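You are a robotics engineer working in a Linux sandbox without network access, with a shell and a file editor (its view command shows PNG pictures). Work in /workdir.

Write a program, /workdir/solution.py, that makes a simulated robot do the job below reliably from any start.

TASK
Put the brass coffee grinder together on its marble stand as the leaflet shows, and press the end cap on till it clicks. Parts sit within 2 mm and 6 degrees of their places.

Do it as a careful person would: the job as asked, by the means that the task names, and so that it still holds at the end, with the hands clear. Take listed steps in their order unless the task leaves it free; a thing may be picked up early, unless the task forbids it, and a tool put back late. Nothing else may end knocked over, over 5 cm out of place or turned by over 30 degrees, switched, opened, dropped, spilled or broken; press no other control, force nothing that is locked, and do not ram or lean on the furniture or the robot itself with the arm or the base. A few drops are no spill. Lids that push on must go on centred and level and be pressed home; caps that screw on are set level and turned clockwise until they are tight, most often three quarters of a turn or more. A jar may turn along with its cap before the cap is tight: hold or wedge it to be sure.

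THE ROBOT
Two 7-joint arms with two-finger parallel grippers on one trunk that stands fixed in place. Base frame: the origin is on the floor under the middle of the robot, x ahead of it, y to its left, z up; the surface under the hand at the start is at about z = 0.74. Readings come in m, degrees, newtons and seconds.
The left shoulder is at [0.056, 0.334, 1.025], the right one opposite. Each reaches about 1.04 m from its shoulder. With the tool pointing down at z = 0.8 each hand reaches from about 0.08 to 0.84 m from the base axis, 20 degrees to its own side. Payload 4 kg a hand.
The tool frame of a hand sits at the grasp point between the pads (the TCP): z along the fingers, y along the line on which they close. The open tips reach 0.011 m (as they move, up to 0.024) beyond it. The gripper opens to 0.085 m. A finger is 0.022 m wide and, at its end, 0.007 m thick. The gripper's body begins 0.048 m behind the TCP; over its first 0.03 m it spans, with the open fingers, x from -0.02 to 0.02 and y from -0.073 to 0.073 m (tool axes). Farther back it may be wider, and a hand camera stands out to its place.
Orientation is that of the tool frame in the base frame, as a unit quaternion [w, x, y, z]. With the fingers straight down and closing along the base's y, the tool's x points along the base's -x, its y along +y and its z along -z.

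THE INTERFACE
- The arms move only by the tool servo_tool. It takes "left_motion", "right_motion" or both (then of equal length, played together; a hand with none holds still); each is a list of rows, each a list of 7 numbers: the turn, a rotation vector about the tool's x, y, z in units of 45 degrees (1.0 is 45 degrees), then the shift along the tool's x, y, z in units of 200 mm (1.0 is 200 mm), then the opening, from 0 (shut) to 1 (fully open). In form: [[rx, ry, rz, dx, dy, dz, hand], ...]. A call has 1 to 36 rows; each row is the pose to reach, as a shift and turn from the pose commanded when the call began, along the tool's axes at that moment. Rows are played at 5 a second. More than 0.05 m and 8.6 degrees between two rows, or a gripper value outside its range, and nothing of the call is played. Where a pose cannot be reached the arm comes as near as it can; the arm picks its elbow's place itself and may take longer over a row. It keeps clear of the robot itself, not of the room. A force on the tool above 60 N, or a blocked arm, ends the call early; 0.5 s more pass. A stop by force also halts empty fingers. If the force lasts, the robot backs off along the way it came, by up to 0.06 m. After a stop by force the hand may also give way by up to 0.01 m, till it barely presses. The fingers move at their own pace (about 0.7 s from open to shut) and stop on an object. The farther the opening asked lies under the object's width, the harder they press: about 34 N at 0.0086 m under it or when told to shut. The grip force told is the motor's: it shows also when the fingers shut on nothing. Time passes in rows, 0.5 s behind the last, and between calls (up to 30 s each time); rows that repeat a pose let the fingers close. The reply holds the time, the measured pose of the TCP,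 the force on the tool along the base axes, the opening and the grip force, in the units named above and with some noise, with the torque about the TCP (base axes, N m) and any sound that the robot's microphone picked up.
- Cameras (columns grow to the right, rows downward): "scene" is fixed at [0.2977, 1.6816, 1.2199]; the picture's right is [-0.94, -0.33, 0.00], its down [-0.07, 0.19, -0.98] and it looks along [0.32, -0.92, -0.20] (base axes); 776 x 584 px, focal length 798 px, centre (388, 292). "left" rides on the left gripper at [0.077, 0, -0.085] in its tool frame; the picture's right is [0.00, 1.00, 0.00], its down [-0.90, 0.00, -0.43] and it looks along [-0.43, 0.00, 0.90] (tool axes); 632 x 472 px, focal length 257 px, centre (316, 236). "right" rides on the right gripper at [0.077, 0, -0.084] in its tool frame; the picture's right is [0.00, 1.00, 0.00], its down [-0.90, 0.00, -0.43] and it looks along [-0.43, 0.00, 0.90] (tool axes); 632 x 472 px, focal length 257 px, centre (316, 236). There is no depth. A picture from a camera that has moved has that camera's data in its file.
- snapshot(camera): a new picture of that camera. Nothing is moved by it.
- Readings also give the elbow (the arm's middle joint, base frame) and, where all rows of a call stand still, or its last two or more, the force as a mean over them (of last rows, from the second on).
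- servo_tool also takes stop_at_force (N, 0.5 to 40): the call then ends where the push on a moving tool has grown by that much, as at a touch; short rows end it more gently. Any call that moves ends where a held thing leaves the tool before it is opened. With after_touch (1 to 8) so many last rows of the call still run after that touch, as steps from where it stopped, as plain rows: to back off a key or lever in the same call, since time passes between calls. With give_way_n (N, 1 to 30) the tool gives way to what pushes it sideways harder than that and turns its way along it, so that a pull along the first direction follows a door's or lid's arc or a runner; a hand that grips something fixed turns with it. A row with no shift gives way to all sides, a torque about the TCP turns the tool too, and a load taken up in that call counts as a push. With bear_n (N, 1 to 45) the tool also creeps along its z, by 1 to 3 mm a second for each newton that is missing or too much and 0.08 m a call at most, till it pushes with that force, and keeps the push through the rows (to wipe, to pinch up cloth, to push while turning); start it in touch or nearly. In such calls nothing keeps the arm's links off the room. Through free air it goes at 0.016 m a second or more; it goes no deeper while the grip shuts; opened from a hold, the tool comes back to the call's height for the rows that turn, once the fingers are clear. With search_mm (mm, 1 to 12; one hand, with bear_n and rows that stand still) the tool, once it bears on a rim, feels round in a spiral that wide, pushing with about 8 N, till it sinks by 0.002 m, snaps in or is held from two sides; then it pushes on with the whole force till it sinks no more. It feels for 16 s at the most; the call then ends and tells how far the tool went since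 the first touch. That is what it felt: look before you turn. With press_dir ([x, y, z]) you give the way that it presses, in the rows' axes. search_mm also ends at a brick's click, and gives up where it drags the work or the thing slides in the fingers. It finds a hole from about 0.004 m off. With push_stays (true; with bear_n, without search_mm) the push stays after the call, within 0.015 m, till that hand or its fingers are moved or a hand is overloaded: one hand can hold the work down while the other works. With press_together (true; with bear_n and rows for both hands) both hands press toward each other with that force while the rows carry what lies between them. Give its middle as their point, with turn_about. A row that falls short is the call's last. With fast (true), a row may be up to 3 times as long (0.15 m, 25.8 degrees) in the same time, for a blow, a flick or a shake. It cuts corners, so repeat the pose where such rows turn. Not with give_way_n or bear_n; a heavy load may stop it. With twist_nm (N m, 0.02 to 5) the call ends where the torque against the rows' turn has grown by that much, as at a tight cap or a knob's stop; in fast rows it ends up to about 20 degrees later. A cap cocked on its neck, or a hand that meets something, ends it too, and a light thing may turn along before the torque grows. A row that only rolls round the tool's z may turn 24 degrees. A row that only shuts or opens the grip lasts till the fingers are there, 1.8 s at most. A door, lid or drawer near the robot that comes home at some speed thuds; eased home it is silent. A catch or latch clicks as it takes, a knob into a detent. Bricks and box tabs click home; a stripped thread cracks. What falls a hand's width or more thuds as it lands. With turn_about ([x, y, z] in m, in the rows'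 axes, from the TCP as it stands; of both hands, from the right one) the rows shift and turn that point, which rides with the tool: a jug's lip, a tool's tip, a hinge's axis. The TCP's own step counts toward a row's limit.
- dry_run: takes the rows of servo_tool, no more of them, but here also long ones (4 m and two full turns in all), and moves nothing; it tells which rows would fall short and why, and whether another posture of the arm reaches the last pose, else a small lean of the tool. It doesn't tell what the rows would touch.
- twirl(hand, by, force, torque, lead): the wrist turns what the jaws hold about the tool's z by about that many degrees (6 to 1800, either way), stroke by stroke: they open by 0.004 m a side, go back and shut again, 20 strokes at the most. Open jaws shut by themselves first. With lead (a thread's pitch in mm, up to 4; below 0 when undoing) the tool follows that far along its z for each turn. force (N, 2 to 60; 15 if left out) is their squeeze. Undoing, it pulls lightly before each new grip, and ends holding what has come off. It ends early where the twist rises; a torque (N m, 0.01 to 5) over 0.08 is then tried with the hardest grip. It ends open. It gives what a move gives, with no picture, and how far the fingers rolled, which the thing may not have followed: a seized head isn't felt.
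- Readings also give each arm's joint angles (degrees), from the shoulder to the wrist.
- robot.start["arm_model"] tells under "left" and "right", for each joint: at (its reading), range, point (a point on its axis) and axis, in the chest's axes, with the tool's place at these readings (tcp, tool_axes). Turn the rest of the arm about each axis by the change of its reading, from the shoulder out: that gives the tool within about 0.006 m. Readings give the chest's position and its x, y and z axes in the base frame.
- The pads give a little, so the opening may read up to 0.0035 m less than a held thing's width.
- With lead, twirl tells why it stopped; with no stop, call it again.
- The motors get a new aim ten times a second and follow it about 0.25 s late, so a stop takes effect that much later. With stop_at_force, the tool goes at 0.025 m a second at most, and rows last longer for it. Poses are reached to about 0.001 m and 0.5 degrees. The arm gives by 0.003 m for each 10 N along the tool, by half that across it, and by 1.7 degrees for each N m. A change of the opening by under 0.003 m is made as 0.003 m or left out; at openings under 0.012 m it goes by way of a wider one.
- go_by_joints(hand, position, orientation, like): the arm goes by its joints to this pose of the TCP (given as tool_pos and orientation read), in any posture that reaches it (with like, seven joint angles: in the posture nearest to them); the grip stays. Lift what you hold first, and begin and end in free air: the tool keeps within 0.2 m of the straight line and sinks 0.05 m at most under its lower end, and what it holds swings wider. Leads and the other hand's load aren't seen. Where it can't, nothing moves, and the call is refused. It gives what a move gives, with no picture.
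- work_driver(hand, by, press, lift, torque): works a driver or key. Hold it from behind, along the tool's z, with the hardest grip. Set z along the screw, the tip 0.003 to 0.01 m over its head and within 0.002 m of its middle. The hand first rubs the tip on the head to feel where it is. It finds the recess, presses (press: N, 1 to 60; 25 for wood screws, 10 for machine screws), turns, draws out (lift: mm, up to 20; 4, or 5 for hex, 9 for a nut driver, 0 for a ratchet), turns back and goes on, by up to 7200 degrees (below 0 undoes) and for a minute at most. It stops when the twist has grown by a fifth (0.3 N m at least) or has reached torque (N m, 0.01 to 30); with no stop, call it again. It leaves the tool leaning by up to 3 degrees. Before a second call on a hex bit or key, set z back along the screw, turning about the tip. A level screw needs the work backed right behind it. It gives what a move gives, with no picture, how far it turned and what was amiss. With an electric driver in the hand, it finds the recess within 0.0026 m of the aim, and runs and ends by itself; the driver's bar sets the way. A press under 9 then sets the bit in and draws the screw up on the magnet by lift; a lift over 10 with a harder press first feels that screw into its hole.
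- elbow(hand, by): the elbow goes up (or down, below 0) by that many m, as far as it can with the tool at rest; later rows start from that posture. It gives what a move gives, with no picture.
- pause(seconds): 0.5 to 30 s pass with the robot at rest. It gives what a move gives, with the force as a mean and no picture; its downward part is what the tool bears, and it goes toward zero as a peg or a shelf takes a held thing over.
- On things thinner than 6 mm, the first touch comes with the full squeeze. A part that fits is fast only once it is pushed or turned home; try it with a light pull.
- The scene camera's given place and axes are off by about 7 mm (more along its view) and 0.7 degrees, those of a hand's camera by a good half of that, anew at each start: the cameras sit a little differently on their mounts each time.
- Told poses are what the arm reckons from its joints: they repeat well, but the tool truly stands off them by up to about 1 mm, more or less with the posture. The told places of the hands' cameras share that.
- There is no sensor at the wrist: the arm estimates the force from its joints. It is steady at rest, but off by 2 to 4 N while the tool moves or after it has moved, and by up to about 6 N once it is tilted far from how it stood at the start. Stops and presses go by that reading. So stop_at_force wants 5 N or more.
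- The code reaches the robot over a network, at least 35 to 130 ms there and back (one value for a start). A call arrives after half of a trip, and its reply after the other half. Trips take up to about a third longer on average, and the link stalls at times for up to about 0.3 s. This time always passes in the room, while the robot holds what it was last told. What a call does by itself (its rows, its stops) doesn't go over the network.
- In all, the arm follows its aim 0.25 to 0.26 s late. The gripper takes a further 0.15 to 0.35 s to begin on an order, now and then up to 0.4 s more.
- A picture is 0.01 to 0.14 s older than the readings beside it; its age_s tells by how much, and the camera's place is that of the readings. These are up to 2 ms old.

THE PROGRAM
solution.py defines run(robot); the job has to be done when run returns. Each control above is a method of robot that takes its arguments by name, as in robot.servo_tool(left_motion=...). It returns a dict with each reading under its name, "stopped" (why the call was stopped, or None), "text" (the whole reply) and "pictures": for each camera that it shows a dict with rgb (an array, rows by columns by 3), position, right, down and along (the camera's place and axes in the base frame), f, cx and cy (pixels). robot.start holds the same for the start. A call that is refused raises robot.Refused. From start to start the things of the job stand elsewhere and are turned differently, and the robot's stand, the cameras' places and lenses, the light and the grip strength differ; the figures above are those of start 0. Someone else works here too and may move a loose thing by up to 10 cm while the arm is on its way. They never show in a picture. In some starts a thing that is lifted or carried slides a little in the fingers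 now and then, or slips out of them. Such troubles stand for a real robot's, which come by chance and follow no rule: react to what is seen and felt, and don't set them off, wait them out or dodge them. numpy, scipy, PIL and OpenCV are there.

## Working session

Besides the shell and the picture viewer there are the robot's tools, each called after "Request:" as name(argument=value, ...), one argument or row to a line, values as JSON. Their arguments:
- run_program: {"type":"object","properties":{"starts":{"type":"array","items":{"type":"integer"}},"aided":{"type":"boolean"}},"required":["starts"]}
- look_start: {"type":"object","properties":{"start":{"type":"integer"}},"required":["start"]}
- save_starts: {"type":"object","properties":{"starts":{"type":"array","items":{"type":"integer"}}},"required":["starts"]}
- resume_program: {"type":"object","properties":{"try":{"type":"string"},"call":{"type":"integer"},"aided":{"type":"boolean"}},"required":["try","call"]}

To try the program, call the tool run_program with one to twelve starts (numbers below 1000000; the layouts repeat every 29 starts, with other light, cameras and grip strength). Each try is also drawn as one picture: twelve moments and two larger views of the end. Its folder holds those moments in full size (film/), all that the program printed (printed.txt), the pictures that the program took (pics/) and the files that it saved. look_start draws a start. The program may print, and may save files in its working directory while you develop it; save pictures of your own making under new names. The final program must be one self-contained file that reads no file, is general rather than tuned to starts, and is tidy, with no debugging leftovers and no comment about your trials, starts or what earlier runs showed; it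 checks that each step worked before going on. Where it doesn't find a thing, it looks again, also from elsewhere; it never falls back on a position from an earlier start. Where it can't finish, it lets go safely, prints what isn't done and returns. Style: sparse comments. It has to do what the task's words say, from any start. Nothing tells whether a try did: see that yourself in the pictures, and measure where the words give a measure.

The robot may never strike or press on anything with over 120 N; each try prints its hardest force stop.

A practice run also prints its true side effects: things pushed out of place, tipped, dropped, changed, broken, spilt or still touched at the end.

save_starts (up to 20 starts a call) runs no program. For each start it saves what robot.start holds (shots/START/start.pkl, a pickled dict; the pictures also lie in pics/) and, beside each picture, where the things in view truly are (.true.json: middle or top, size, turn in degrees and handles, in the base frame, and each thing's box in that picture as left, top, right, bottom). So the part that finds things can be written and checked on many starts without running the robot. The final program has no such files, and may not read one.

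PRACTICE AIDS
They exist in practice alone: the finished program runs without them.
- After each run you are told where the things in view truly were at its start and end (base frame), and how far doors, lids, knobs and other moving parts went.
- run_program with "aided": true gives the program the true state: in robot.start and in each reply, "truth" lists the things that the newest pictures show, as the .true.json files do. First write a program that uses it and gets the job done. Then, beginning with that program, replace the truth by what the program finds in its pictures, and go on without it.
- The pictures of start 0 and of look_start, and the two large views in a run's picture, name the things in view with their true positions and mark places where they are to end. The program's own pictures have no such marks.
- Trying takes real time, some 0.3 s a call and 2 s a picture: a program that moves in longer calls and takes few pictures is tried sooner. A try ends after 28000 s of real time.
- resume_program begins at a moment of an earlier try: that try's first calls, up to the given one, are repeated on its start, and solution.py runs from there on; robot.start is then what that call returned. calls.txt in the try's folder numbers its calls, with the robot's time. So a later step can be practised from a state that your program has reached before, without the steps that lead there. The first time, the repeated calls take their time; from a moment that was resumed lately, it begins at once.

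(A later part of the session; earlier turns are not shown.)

Request:
run_program(
  starts=[5024,5025,5026,5027,5028,5029,5030,5031,5032,5033,5034,5035],
)

```text
start 5024: the program ran to its end; ended at 725 s after 660 calls; force stops 0; side effects: none; picture: runs/047_start5024/film.png
truly, at the start (base frame, m): marble stand middle [0.535, 0.079, 0.767], turned 55.0 degrees; grinder cup middle [0.622, 0.34, 0.777], turned -72.0 degrees; black bearing middle [0.74, -0.178, 0.76], turned -55.0 degrees; burr spindle middle [0.67, -0.085, 0.827], turned -90.0 degrees; burr ring middle [0.767, 0.328, 0.764], turned -64.0 degrees; grinder barrel middle [0.477, -0.095, 0.762], turned 90.0 degrees; copper bearing middle [0.697, 0.253, 0.76], turned -34.0 degrees; domed lid middle [0.495, -0.279, 0.75], turned 39.0 degrees; red collar middle [0.512, 0.219, 0.749], turned -68.0 degrees; grinder crank middle [0.491, 0.4, 0.749], turned -96.0 degrees; end cap middle [0.713, -0.301, 0.761], turned -158.0 degrees; grinder board middle [0.685, 0.075, 0.753], turned -90.0 degrees; turkish delight box middle [0.764, -0.41, 0.751], turned 6.0 degrees
truly, at the end (base frame, m): marble stand middle [0.535, 0.079, 0.767], turned 55.0 degrees; grinder cup middle [0.535, 0.079, 0.789], turned -104.0 degrees; black bearing middle [0.535, 0.08, 0.816], turned -45.0 degrees; burr ring middle [0.536, 0.08, 0.832], turned -109.0 degrees; grinder barrel middle [0.535, 0.079, 0.869], turned 32.0 degrees; copper bearing middle [0.535, 0.079, 0.902], turned -47.0 degrees; domed lid middle [0.535, 0.079, 0.916], turned 0.0 degrees; red collar middle [0.535, 0.08, 0.931], turned -6.0 degrees; grinder crank middle [0.535, 0.047, 0.948], turned -90.0 degrees; end cap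 middle [0.535, 0.08, 0.958], turned -112.0 degrees
truly, parts that move: brown mailer left inner wall turns from 90 (shut) to 0 (open) degrees: 0 at the start, 0 to 0 on the way, 0 at the end; brown mailer left wall top turns from 90 (shut) to 0 (open) degrees: 0 at the start, 0 to 0 on the way, 0 at the end; brown mailer left lid wing turns from 90 (shut) to 0 (open) degrees: 0 at the start, 0 to 0 on the way, 0 at the end; brown mailer left back ear turns from 90 (shut) to 0 (open) degrees: 0 at the start, 0 to 0 on the way, 0 at the end
Setback: the black bearing slipped out of the fingers
Setback: the black bearing slipped out of the fingers
Setback: the barrel slipped out of the fingers
Setback: the fingers did not close on the end cap
Setback: the end cap slipped out of the fingers

start 5025: the program ran to its end; ended at 608 s after 601 calls; force stops 0; side effects: none; picture: runs/047_start5025/film.png
truly, at the start (base frame, m): marble stand middle [0.582, -0.111, 0.767], turned -28.0 degrees; grinder cup middle [0.496, 0.038, 0.77], turned 59.0 degrees; black bearing middle [0.649, -0.353, 0.76], turned -80.0 degrees; burr spindle middle [0.67, -0.235, 0.827], turned -90.0 degrees; burr ring middle [0.642, 0.173, 0.764], turned -108.0 degrees; grinder barrel middle [0.46, -0.285, 0.762], turned -91.0 degrees; copper bearing middle [0.728, 0.136, 0.76], turned 27.0 degrees; domed lid middle [0.583, -0.489, 0.762], turned 162.0 degrees; red collar middle [0.511, 0.297, 0.749], turned 66.0 degrees; grinder crank middle [0.479, 0.173, 0.754], turned 50.0 degrees; end cap middle [0.726, -0.473, 0.761], turned -29.0 degrees; grinder board middle [0.685, -0.075, 0.753], turned -90.0 degrees
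truly, at the end (base frame, m): marble stand middle [0.582, -0.111, 0.767], turned -28.0 degrees; grinder cup middle [0.582, -0.11, 0.789], turned 88.0 degrees; black bearing middle [0.582, -0.111, 0.816], turned -62.0 degrees; burr ring middle [0.582, -0.11, 0.832], turned 89.0 degrees; grinder barrel middle [0.582, -0.111, 0.869], turned -150.0 degrees; copper bearing middle [0.583, -0.111, 0.902], turned -120.0 degrees; domed lid middle [0.583, -0.111, 0.916], turned 162.0 degrees; red collar middle [0.583, -0.111, 0.931], turned 141.0 degrees; grinder crank middle [0.583, -0.143, 0.948], turned -89.0 degrees; end cap middle [0.583, -0.11, 0.958], turned 34.0 degrees
truly, parts that move: brown mailer left inner wall turns from 90 (shut) to 0 (open) degrees: 0 at the start, 0 to 0 on the way, 0 at the end; brown mailer left lid wing turns from 90 (shut) to 0 (open) degrees: 0 at the start, 0 to 0 on the way, 0 at the end

start 5026: the program ran to its end; ended at 543 s after 582 calls; force stops 0; side effects: none; picture: runs/047_start5026/film.png
truly, at the start (base frame, m): marble stand middle [0.487, -0.016, 0.764], turned 94.0 degrees; grinder cup middle [0.673, 0.29, 0.777], turned 171.0 degrees; black bearing middle [0.716, -0.442, 0.76], turned 132.0 degrees; burr spindle middle [0.658, -0.229, 0.827], turned -90.0 degrees; burr ring middle [0.689, 0.187, 0.764], turned 28.0 degrees; grinder barrel middle [0.532, -0.189, 0.783], turned -49.0 degrees; copper bearing middle [0.744, 0.114, 0.76], turned -76.0 degrees; domed lid middle [0.579, -0.45, 0.762], turned -103.0 degrees; red collar middle [0.619, 0.025, 0.756], turned -122.0 degrees; grinder crank middle [0.553, 0.204, 0.766], turned -51.0 degrees; end cap middle [0.707, -0.223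, 0.761], turned 21.0 degrees; grinder board middle [0.672, -0.069, 0.753], turned -90.0 degrees
truly, at the end (base frame, m): marble stand middle [0.529, -0.019, 0.767], turned 95.0 degrees; grinder cup middle [0.529, -0.018, 0.789], turned 121.0 degrees; black bearing middle [0.528, -0.018, 0.816], turned 177.0 degrees; burr ring middle [0.529, -0.018, 0.832], turned 14.0 degrees; grinder barrel middle [0.528, -0.019, 0.869], turned -48.0 degrees; copper bearing middle [0.529, -0.019, 0.902], turned -105.0 degrees; domed lid middle [0.529, -0.018, 0.916], turned -58.0 degrees; red collar middle [0.529, -0.018, 0.931], turned -111.0 degrees; grinder crank middle [0.529, -0.051, 0.948], turned -89.0 degrees; end cap middle [0.529, -0.018, 0.958], turned 21.0 degrees
truly, parts that move: brown mailer left inner wall turns from 90 (shut) to 0 (open) degrees: 0 at the start, 0 to 0 on the way, 0 at the end; brown mailer left lid wing turns from 90 (shut) to 0 (open) degrees: 0 at the start, 0 to 0 on the way, 0 at the end
Setback: the fingers did not close on the red collar

start 5027: the program ran to its end; ended at 486 s after 523 calls; force stops 0; side effects: none; picture: runs/047_start5027/film.png
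truly, at the start (base frame, m): marble stand middle [0.535, 0.053, 0.767], turned -106.0 degrees; grinder cup middle [0.553, 0.2, 0.777], turned -132.0 degrees; black bearing middle [0.737, -0.069, 0.76], turned -169.0 degrees; burr spindle middle [0.67, -0.085, 0.827], turned -90.0 degrees; burr ring middle [0.763, 0.328, 0.764], turned -93.0 degrees; grinder barrel middle [0.575, -0.099, 0.783], turned 136.0 degrees; copper bearing middle [0.67, 0.203, 0.76], turned -74.0 degrees; domed lid middle [0.561, -0.315, 0.762], turned -56.0 degrees; red collar middle [0.707, 0.468, 0.756], turned 149.0 degrees; grinder crank middle [0.488, 0.349, 0.761], turned 32.0 degrees; end cap middle [0.741, -0.198, 0.761], turned 117.0 degrees; grinder board middle [0.685, 0.075, 0.753], turned -90.0 degrees
truly, at the end (base frame, m): marble stand middle [0.535, 0.053, 0.767], turned -106.0 degrees; grinder cup middle [0.536, 0.052, 0.789], turned -133.0 degrees; black bearing middle [0.536, 0.053, 0.816], turned 161.0 degrees; burr ring middle [0.535, 0.053, 0.832], turned -138.0 degrees; grinder barrel middle [0.536, 0.052, 0.869], turned 134.0 degrees; copper bearing middle [0.535, 0.053, 0.902], turned -90.0 degrees; domed lid middle [0.536, 0.053, 0.916], turned -26.0 degrees; red collar middle [0.535, 0.053, 0.931], turned 118.0 degrees; grinder crank middle [0.535, 0.02, 0.948], turned -90.0 degrees; end cap middle [0.536, 0.053, 0.958], turned 116.0 degrees
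truly, parts that move: brown mailer left inner wall turns from 90 (shut) to 0 (open) degrees: 0 at the start, 0 to 0 on the way, 0 at the end; brown mailer left wall top turns from 90 (shut) to 0 (open) degrees: 0 at the start, 0 to 0 on the way, 0 at the end; brown mailer left lid wing turns from 90 (shut) to 0 (open) degrees: 0 at the start, 0 to 0 on the way, 0 at the end

start 5028: the program ran to its end; ended at 557 s after 606 calls; force stops 0; side effects: none; picture: runs/047_start5028/film.png
truly, at the start (base frame, m): marble stand middle [0.511, 0.086, 0.766], turned -121.0 degrees; grinder cup middle [0.483, 0.223, 0.765], turned 60.0 degrees; black bearing middle [0.723, -0.318, 0.76], turned 91.0 degrees; burr spindle middle [0.67, -0.085, 0.827], turned -90.0 degrees; burr ring middle [0.644, 0.314, 0.764], turned 73.0 degrees; grinder barrel middle [0.525, -0.108, 0.783], turned -139.0 degrees; copper bearing middle [0.692, 0.205, 0.76], turned -166.0 degrees; domed lid middle [0.573, -0.287, 0.762], turned -96.0 degrees; red collar middle [0.545, 0.445, 0.756], turned -16.0 degrees; grinder crank middle [0.739, 0.369, 0.766], turned 111.0 degrees; end cap middle [0.638, -0.034, 0.761], turned -86.0 degrees; grinder board middle [0.685, 0.075, 0.753], turned -90.0 degrees
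truly, at the end (base frame, m): marble stand middle [0.542, 0.089, 0.767], turned -122.0 degrees; grinder cup middle [0.542, 0.089, 0.789], turned 60.0 degrees; black bearing middle [0.542, 0.089, 0.816], turned 120.0 degrees; burr ring middle [0.541, 0.089, 0.832], turned 57.0 degrees; grinder barrel middle [0.542, 0.088, 0.869], turned -152.0 degrees; copper bearing middle [0.542, 0.089, 0.902], turned 180.0 degrees; domed lid middle [0.542, 0.089, 0.916], turned -67.0 degrees; red collar middle [0.542, 0.089, 0.931], turned -7.0 degrees; grinder crank middle [0.543, 0.056, 0.947], turned -90.0 degrees; end cap middle [0.542, 0.089, 0.958], turned -85.0 degrees
truly, parts that move: brown mailer left inner wall turns from 90 (shut) to 0 (open) degrees: 0 at the start, 0 to 0 on the way, 0 at the end; brown mailer left wall top turns from 90 (shut) to 0 (open) degrees: 0 at the start, 0 to 0 on the way, 0 at the end; brown mailer left lid wing turns from 90 (shut) to 0 (open) degrees: 0 at the start, 0 to 0 on the way, 0 at the end; brown mailer left back ear turns from 90 (shut) to 0 (open) degrees: 0 at the start, 0 to 0 on the way, 0 at the end
Setback: the fingers did not close on the black bearing

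start 5029: the program ran to its end; ended at 771 s after 699 calls; force stops 0; side effects: none; picture: runs/047_start5029/film.png
truly, at the start (base frame, m): marble stand middle [0.549, 0.03, 0.767], turned -143.0 degrees; grinder cup middle [0.526, 0.221, 0.777], turned 70.0 degrees; black bearing middle [0.751, -0.121, 0.76], turned 7.0 degrees; burr spindle middle [0.67, -0.135, 0.827], turned -90.0 degrees; burr ring middle [0.754, 0.244, 0.764], turned -141.0 degrees; grinder barrel middle [0.471, -0.277, 0.762], turned -91.0 degrees; copper bearing middle [0.748, 0.109, 0.76], turned -18.0 degrees; domed lid middle [0.612, -0.29, 0.762], turned 149.0 degrees; red collar middle [0.522, 0.346, 0.756], turned -16.0 degrees; grinder crank middle [0.677, 0.375, 0.766], turned 171.0 degrees; end cap middle [0.662, -0.178, 0.761], turned -88.0 degrees; grinder board middle [0.685, 0.025, 0.753], turned -90.0 degrees
truly, at the end (base frame, m): marble stand middle [0.549, 0.03, 0.767], turned -143.0 degrees; grinder cup middle [0.549, 0.031, 0.789], turned -171.0 degrees; black bearing middle [0.549, 0.03, 0.816], turned 52.0 degrees; burr ring middle [0.549, 0.03, 0.832], turned -172.0 degrees; grinder barrel middle [0.549, 0.03, 0.869], turned -166.0 degrees; copper bearing middle [0.55, 0.031, 0.902], turned -47.0 degrees; domed lid middle [0.55, 0.031, 0.916], turned 178.0 degrees; red collar middle [0.55, 0.031, 0.931], turned -10.0 degrees; grinder crank middle [0.55, -0.002, 0.948], turned -90.0 degrees; end cap middle [0.55, 0.031, 0.958], turned -90.0 degrees
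truly, parts that move: brown mailer left inner wall turns from 90 (shut) to 0 (open) degrees: 0 at the start, 0 to 0 on the way, 0 at the end; brown mailer left wall top turns from 90 (shut) to 0 (open) degrees: 0 at the start, 0 to 0 on the way, 0 at the end; brown mailer left lid wing turns from 90 (shut) to 0 (open) degrees: 0 at the start, 0 to 0 on the way, 0 at the end
Setback: the cup slipped out of the fingers
Setback: the cup has slid in the fingers
Setback: the barrel slipped out of the fingers

start 5030: the program ran to its end; ended at 612 s after 625 calls; force stops 0; side effects: none; picture: runs/047_start5030/film.png
truly, at the start (base frame, m): marble stand middle [0.675, -0.075, 0.767], turned -90.0 degrees; grinder cup middle [0.78, 0.319, 0.777], turned 121.0 degrees; black bearing middle [0.78, -0.378, 0.76], turned 54.0 degrees; burr spindle middle [0.72, -0.235, 0.827], turned -90.0 degrees; burr ring middle [0.73, 0.143, 0.764], turned -108.0 degrees; grinder barrel middle [0.604, -0.199, 0.783], turned -13.0 degrees; copper bearing middle [0.766, 0.068, 0.76], turned 47.0 degrees; domed lid middle [0.63, -0.489, 0.762], turned 114.0 degrees; red collar middle [0.492, 0.149, 0.744], turned 101.0 degrees; grinder crank middle [0.552, -0.003, 0.762], turned -122.0 degrees; end cap middle [0.775, -0.226, 0.761], turned 54.0 degrees; grinder board middle [0.735, -0.075, 0.753], turned -90.0 degrees
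truly, at the end (base frame, m): marble stand middle [0.675, -0.075, 0.767], turned -90.0 degrees; grinder cup middle [0.676, -0.076, 0.789], turned 91.0 degrees; black bearing middle [0.675, -0.075, 0.816], turned 108.0 degrees; burr ring middle [0.674, -0.075, 0.832], turned -118.0 degrees; grinder barrel middle [0.675, -0.075, 0.869], turned -23.0 degrees; copper bearing middle [0.675, -0.075, 0.902], turned 43.0 degrees; domed lid middle [0.675, -0.074, 0.916], turned 164.0 degrees; red collar middle [0.675, -0.075, 0.931], turned 132.0 degrees; grinder crank middle [0.675, -0.108, 0.948], turned -90.0 degrees; end cap middle [0.675, -0.075, 0.958], turned 71.0 degrees
truly, parts that move: brown mailer left lid wing turns from 90 (shut) to 0 (open) degrees: 0 at the start, 0 to 0 on the way, 0 at the end; brown mailer left back ear turns from 90 (shut) to 0 (open) degrees: 0 at the start, 0 to 0 on the way, 0 at the end; brown mailer left inner wall turns from 90 (shut) to 0 (open) degrees: 0 at the start, 0 to 0 on the way, 0 at the end
Setback: the fingers did not close on the black bearing
Setback: the spindle has slid in the fingers

start 5031: the program ran to its end; ended at 536 s after 561 calls; force stops 0; side effects: none; picture: runs/047_start5031/film.png
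truly, at the start (base frame, m): marble stand middle [0.496, 0.012, 0.764], turned 56.0 degrees; grinder cup middle [0.551, 0.251, 0.777], turned 50.0 degrees; black bearing middle [0.735, -0.211, 0.76], turned 26.0 degrees; burr spindle middle [0.67, -0.185, 0.827], turned -90.0 degrees; burr ring middle [0.769, 0.106, 0.764], turned -135.0 degrees; grinder barrel middle [0.525, -0.159, 0.783], turned 26.0 degrees; copper bearing middle [0.639, 0.149, 0.76], turned 44.0 degrees; domed lid middle [0.569, -0.432, 0.762], turned -149.0 degrees; red collar middle [0.707, 0.307, 0.756], turned 28.0 degrees; grinder crank middle [0.576, 0.374, 0.766], turned 12.0 degrees; end cap middle [0.645, -0.401, 0.761], turned 67.0 degrees; grinder board middle [0.685, -0.025, 0.753], turned -90.0 degrees
truly, at the end (base frame, m): marble stand middle [0.536, 0.014, 0.767], turned 55.0 degrees; grinder cup middle [0.536, 0.014, 0.789], turned 33.0 degrees; black bearing middle [0.536, 0.014, 0.816], turned 71.0 degrees; burr ring middle [0.536, 0.014, 0.832], turned -166.0 degrees; grinder barrel middle [0.537, 0.014, 0.869], turned 27.0 degrees; copper bearing middle [0.537, 0.014, 0.902], turned 44.0 degrees; domed lid middle [0.537, 0.015, 0.916], turned -104.0 degrees; red collar middle [0.537, 0.014, 0.931], turned -8.0 degrees; grinder crank middle [0.537, -0.018, 0.948], turned -89.0 degrees; end cap middle [0.537, 0.014, 0.958], turned 111.0 degrees
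truly, parts that move: brown mailer left inner wall turns from 90 (shut) to 0 (open) degrees: 0 at the start, 0 to 0 on the way, 0 at the end; brown mailer left lid wing turns from 90 (shut) to 0 (open) degrees: 0 at the start, 0 to 0 on the way, 0 at the end

start 5032: the program ran to its end; ended at 532 s after 546 calls; force stops 0; side effects: none; picture: runs/047_start5032/film.png
truly, at the start (base frame, m): marble stand middle [0.527, -0.052, 0.767], turned -118.0 degrees; grinder cup middle [0.541, 0.161, 0.777], turned -78.0 degrees; black bearing middle [0.74, -0.301, 0.76], turned -95.0 degrees; burr spindle middle [0.67, -0.135, 0.827], turned -90.0 degrees; burr ring middle [0.719, 0.222, 0.764], turned 5.0 degrees; grinder barrel middle [0.487, -0.29, 0.771], turned -110.0 degrees; copper bearing middle [0.739, 0.292, 0.76], turned -173.0 degrees; domed lid middle [0.619, -0.234, 0.762], turned 130.0 degrees; red collar middle [0.565, 0.391, 0.756], turned -141.0 degrees; grinder crank middle [0.755, 0.378, 0.766], turned 84.0 degrees; end cap middle [0.723, -0.21, 0.761], turned 167.0 degrees; grinder board middle [0.685, 0.025, 0.753], turned -90.0 degrees
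truly, at the end (base frame, m): marble stand middle [0.541, -0.052, 0.767], turned -118.0 degrees; grinder cup middle [0.542, -0.052, 0.789], turned -91.0 degrees; black bearing middle [0.541, -0.052, 0.816], turned -49.0 degrees; burr ring middle [0.541, -0.052, 0.832], turned -24.0 degrees; grinder barrel middle [0.541, -0.053, 0.869], turned -110.0 degrees; copper bearing middle [0.541, -0.052, 0.902], turned 158.0 degrees; domed lid middle [0.541, -0.052, 0.916], turned 145.0 degrees; red collar middle [0.542, -0.052, 0.931], turned -142.0 degrees; grinder crank middle [0.541, -0.085, 0.948], turned -90.0 degrees; end cap middle [0.542, -0.052, 0.958], turned 167.0 degrees
truly, parts that move: brown mailer left inner wall turns from 90 (shut) to 0 (open) degrees: 0 at the start, 0 to 0 on the way, 0 at the end; brown mailer left wall top turns from 90 (shut) to 0 (open) degrees: 0 at the start, 0 to 0 on the way, 0 at the end; brown mailer left lid wing turns from 90 (shut) to 0 (open) degrees: 0 at the start, 0 to 0 on the way, 0 at the end

start 5033: the program ran to its end; ended at 598 s after 584 calls; force stops 0; side effects: none; picture: runs/047_start5033/film.png
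truly, at the start (base frame, m): marble stand middle [0.623, 0.041, 0.767], turned 22.0 degrees; grinder cup middle [0.574, 0.318, 0.777], turned 14.0 degrees; black bearing middle [0.746, -0.263, 0.76], turned -67.0 degrees; burr spindle middle [0.67, -0.085, 0.827], turned -90.0 degrees; burr ring middle [0.764, 0.197, 0.764], turned -36.0 degrees; grinder barrel middle [0.483, -0.109, 0.771], turned 12.0 degrees; copper bearing middle [0.677, 0.313, 0.76], turned 97.0 degrees; domed lid middle [0.511, -0.184, 0.759], turned 105.0 degrees; red collar middle [0.559, 0.173, 0.756], turned -4.0 degrees; grinder crank middle [0.665, 0.405, 0.766], turned 18.0 degrees; end cap middle [0.675, -0.172, 0.761], turned -108.0 degrees; grinder board middle [0.685, 0.075, 0.753], turned -90.0 degrees
truly, at the end (base frame, m): marble stand middle [0.623, 0.041, 0.767], turned 22.0 degrees; grinder cup middle [0.623, 0.04, 0.789], turned 0.0 degrees; black bearing middle [0.624, 0.041, 0.816], turned -171.0 degrees; burr ring middle [0.623, 0.041, 0.832], turned -63.0 degrees; grinder barrel middle [0.623, 0.041, 0.869], turned 15.0 degrees; copper bearing middle [0.623, 0.041, 0.902], turned 96.0 degrees; domed lid middle [0.623, 0.04, 0.916], turned -14.0 degrees; red collar middle [0.623, 0.041, 0.931], turned -4.0 degrees; grinder crank middle [0.624, 0.008, 0.948], turned -89.0 degrees; end cap middle [0.623, 0.041, 0.958], turned -138.0 degrees
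truly, parts that move: brown mailer left inner wall turns from 90 (shut) to 0 (open) degrees: 0 at the start, 0 to 0 on the way, 0 at the end; brown mailer left wall top turns from 90 (shut) to 0 (open) degrees: 0 at the start, 0 to 0 on the way, 0 at the end; brown mailer left lid wing turns from 90 (shut) to 0 (open) degrees: 0 at the start, 0 to 0 on the way, 0 at the end

start 5034: the program ran to its end; ended at 667 s after 663 calls; force stops 0; side effects: none; picture: runs/047_start5034/film.png
truly, at the start (base frame, m): marble stand middle [0.54, -0.025, 0.763], turned -26.0 degrees; grinder cup middle [0.713, 0.335, 0.777], turned -64.0 degrees; black bearing middle [0.794, -0.173, 0.76], turned -156.0 degrees; burr spindle middle [0.72, -0.135, 0.827], turned -90.0 degrees; burr ring middle [0.688, 0.258, 0.764], turned -179.0 degrees; grinder barrel middle [0.544, -0.202, 0.776], turned 87.0 degrees; copper bearing middle [0.789, 0.234, 0.76], turned -34.0 degrees; domed lid middle [0.637, -0.388, 0.762], turned -166.0 degrees; red collar middle [0.519, 0.094, 0.744], turned -49.0 degrees; grinder crank middle [0.545, 0.208, 0.762], turned 147.0 degrees; end cap middle [0.698, -0.273, 0.761], turned 115.0 degrees; grinder board middle [0.735, 0.025, 0.753], turned -90.0 degrees
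truly, at the end (base frame, m): marble stand middle [0.502, -0.024, 0.755], turned -24.0 degrees; grinder cup middle [0.502, -0.025, 0.777], turned -86.0 degrees; black bearing middle [0.502, -0.025, 0.804], turned -71.0 degrees; burr ring middle [0.503, -0.025, 0.82], turned 154.0 degrees; grinder barrel middle [0.503, -0.025, 0.857], turned 76.0 degrees; copper bearing middle [0.503, -0.025, 0.89], turned -88.0 degrees; domed lid middle [0.503, -0.025, 0.904], turned -147.0 degrees; red collar middle [0.503, -0.024, 0.919], turned -29.0 degrees; grinder crank middle [0.502, -0.057, 0.936], turned -90.0 degrees; end cap middle [0.503, -0.024, 0.946], turned 133.0 degrees
truly, parts that move: brown mailer left lid wing turns from 90 (shut) to 0 (open) degrees: 0 at the start, 0 to 0 on the way, 0 at the end; brown mailer left inner wall turns from 90 (shut) to 0 (open) degrees: 0 at the start, 0 to 0 on the way, 0 at the end
Setback: the cup slipped out of the fingers
Setback: the right arm has no clear way
Setback: the fingers did not close on the black bearing
Setback: the spindle has slid in the fingers
Setback: there is no place to put the spindle down
Setback: there is no place to put the spindle down
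Setback: the lid slipped out of the fingers

start 5035: the program ran to its end; ended at 521 s after 580 calls; force stops 0; side effects: none; picture: runs/047_start5035/film.png
truly, at the start (base frame, m): marble stand middle [0.572, -0.106, 0.767], turned 34.0 degrees; grinder cup middle [0.665, 0.26, 0.777], turned -17.0 degrees; black bearing middle [0.647, -0.435, 0.76], turned 69.0 degrees; burr spindle middle [0.67, -0.235, 0.827], turned -90.0 degrees; burr ring middle [0.741, 0.122, 0.764], turned 39.0 degrees; grinder barrel middle [0.495, -0.234, 0.771], turned -9.0 degrees; copper bearing middle [0.65, 0.034, 0.76], turned 26.0 degrees; domed lid middle [0.484, -0.391, 0.75], turned 179.0 degrees; red collar middle [0.567, 0.139, 0.756], turned 73.0 degrees; grinder crank middle [0.531, 0.271, 0.766], turned 151.0 degrees; end cap middle [0.741, -0.456, 0.761], turned 78.0 degrees; grinder board middle [0.685, -0.075, 0.753], turned -90.0 degrees
truly, at the end (base frame, m): marble stand middle [0.572, -0.105, 0.767], turned 34.0 degrees; grinder cup middle [0.572, -0.105, 0.789], turned -33.0 degrees; black bearing middle [0.572, -0.105, 0.816], turned 100.0 degrees; burr ring middle [0.572, -0.106, 0.832], turned 9.0 degrees; grinder barrel middle [0.572, -0.106, 0.869], turned -25.0 degrees; copper bearing middle [0.573, -0.106, 0.902], turned 40.0 degrees; domed lid middle [0.573, -0.105, 0.916], turned 150.0 degrees; red collar middle [0.573, -0.106, 0.931], turned 70.0 degrees; grinder crank middle [0.572, -0.139, 0.947], turned -90.0 degrees; end cap middle [0.573, -0.106, 0.958], turned 77.0 degrees
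truly, parts that move: brown mailer left inner wall turns from 90 (shut) to 0 (open) degrees: 0 at the start, 0 to 0 on the way, 0 at the end; brown mailer left lid wing turns from 90 (shut) to 0 (open) degrees: 0 at the start, 0 to 0 on the way, 0 at the end
```

```bash
cd /workdir && md5sum solution.py final_047.py && python3 -m py_compile solution.py && grep -nE "open\(|truth|pickle|imwrite|\.save\(" solution.py; ls -d */ | head -50; ls -d */*047* 2>/dev/null | head -30
```

```text
1255fe1f339ca9c4badd37217cb759e7  solution.py
1255fe1f339ca9c4badd37217cb759e7  final_047.py
__pycache__/
pics/
runs/
shots/
src/
src_036/
src_039/
src_043/
src_047/
start0/
runs/038_start4047
runs/047_start5024
runs/047_start5025
runs/047_start5026
runs/047_start5027
runs/047_start5028
runs/047_start5029
runs/047_start5030
runs/047_start5031
runs/047_start5032
runs/047_start5033
runs/047_start5034
runs/047_start5035
shots/2047
shots/3047
```

```bash
cd /workdir && ls runs/047_start5024 runs/047_start5024/film; for d in runs/047_*; do echo "== $d"; cat $d/printed.txt | head -20; done
```

```text
runs/047_start5024:
calls.txt
film
film.png
pics
printed.txt
solution.py

runs/047_start5024/film:
00_0s.png
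01_38s.png
02_90s.png
03_114s.png
04_148s.png
05_188s.png
06_247s.png
07_304s.png
08_378s.png
09_468s.png
10_615s.png
11_725s.png
== runs/047_start5024
Setback: the black bearing slipped out of the fingers
Setback: the black bearing slipped out of the fingers
Setback: the barrel slipped out of the fingers
Setback: the fingers did not close on the end cap
Setback: the end cap slipped out of the fingers
== runs/047_start5025
== runs/047_start5026
Setback: the fingers did not close on the red collar
== runs/047_start5027
== runs/047_start5028
Setback: the fingers did not close on the black bearing
== runs/047_start5029
Setback: the cup slipped out of the fingers
Setback: the cup has slid in the fingers
Setback: the barrel slipped out of the fingers
== runs/047_start5030
Setback: the fingers did not close on the black bearing
Setback: the spindle has slid in the fingers
== runs/047_start5031
== runs/047_start5032
== runs/047_start5033
== runs/047_start5034
Setback: the cup slipped out of the fingers
Setback: the right arm has no clear way
Setback: the fingers did not close on the black bearing
Setback: the spindle has slid in the fingers
Setback: there is no place to put the spindle down
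Setback: there is no place to put the spindle down
Setback: the lid slipped out of the fingers
== runs/047_start5035
```

```bash
cd /workdir && python3 -c "
from PIL import Image
import glob
fs=sorted(glob.glob('runs/047_*/film.png'))
im=Image.open(fs[0]); print(im.size, len(fs))
"
```

```text
(1280, 1000) 12
```

View /workdir/runs/047_start5034/film.png

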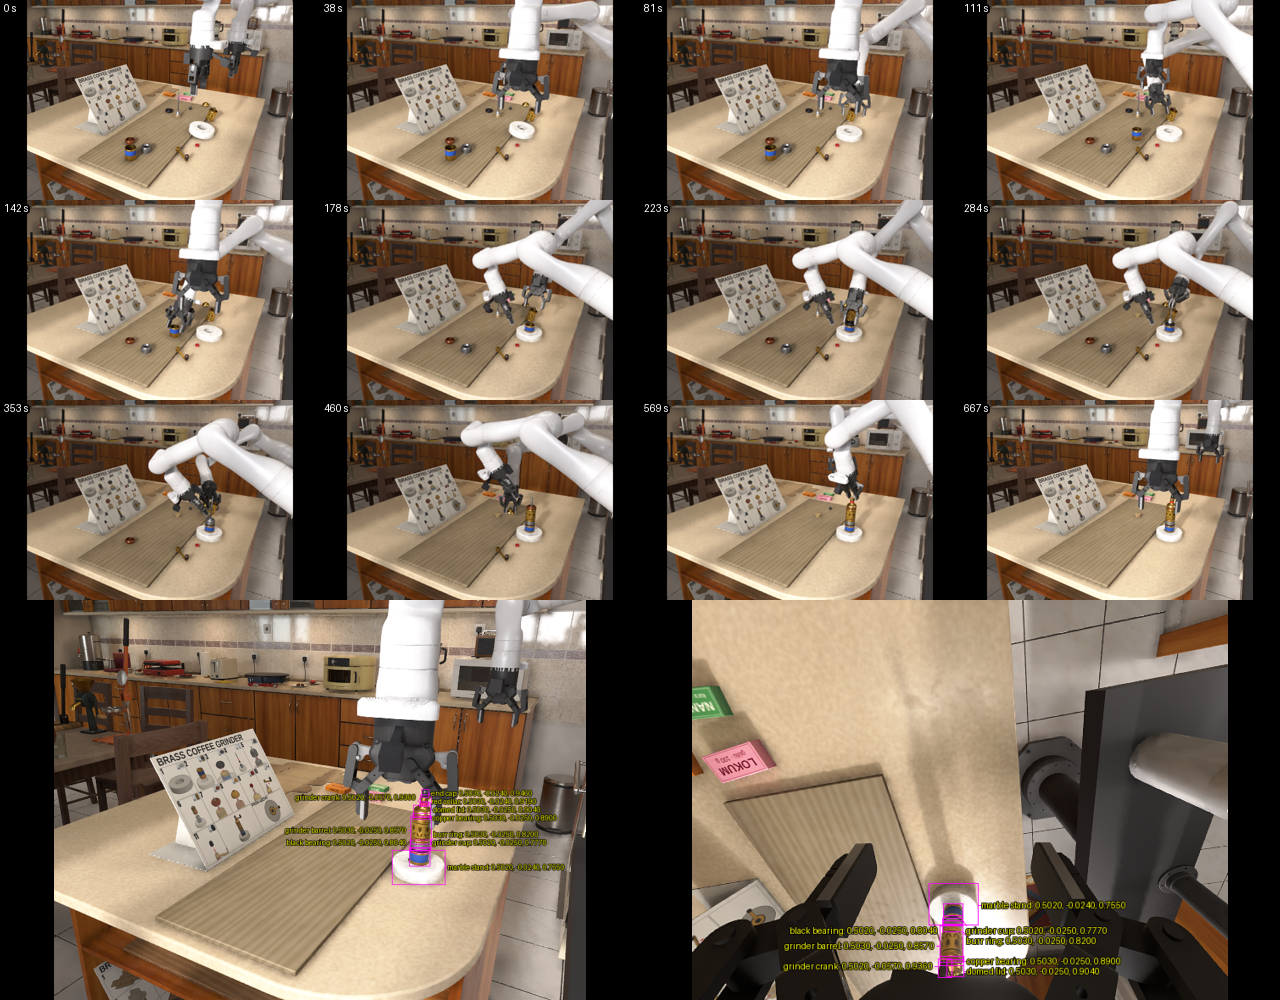

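```bash
cd /workdir && python3 -c "
from PIL import Image, ImageDraw
import glob
ds=sorted(glob.glob('runs/047_*'))
W,H=500,376
m=Image.new('RGB',(W*4,H*3))
for i,d in enumerate(ds):
    f=sorted(glob.glob(d+'/film/*.png'))[-1]
    im=Image.open(f).convert('RGB').resize((W,H),Image.LANCZOS)
    ImageDraw.Draw(im).text((4,4),d[-4:],fill=(255,255,0))
    m.paste(im,((i%4)*W,(i//4)*H))
m.save('/tmp/ends_047.png')
"
```

```text
(no output)
```

View /tmp/ends_047.png

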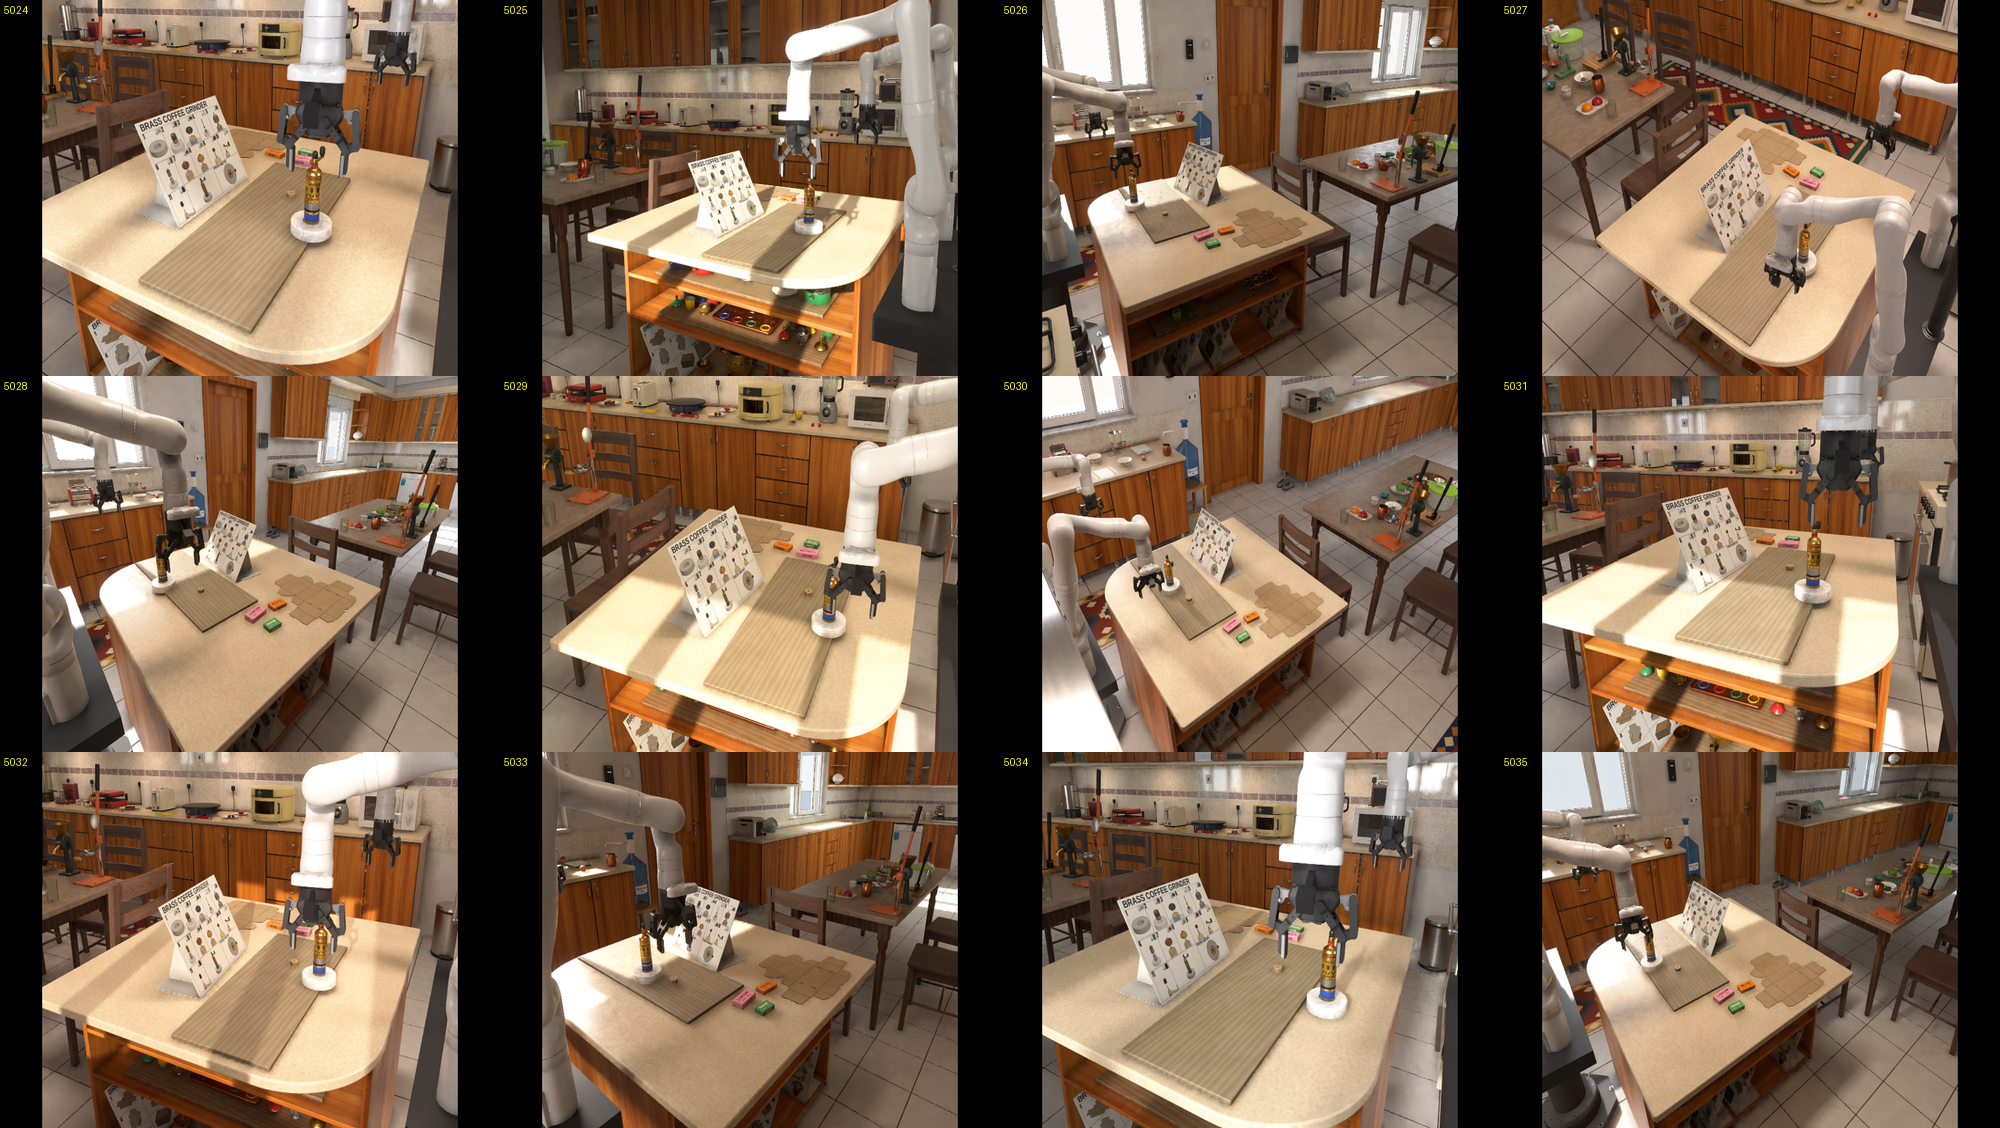

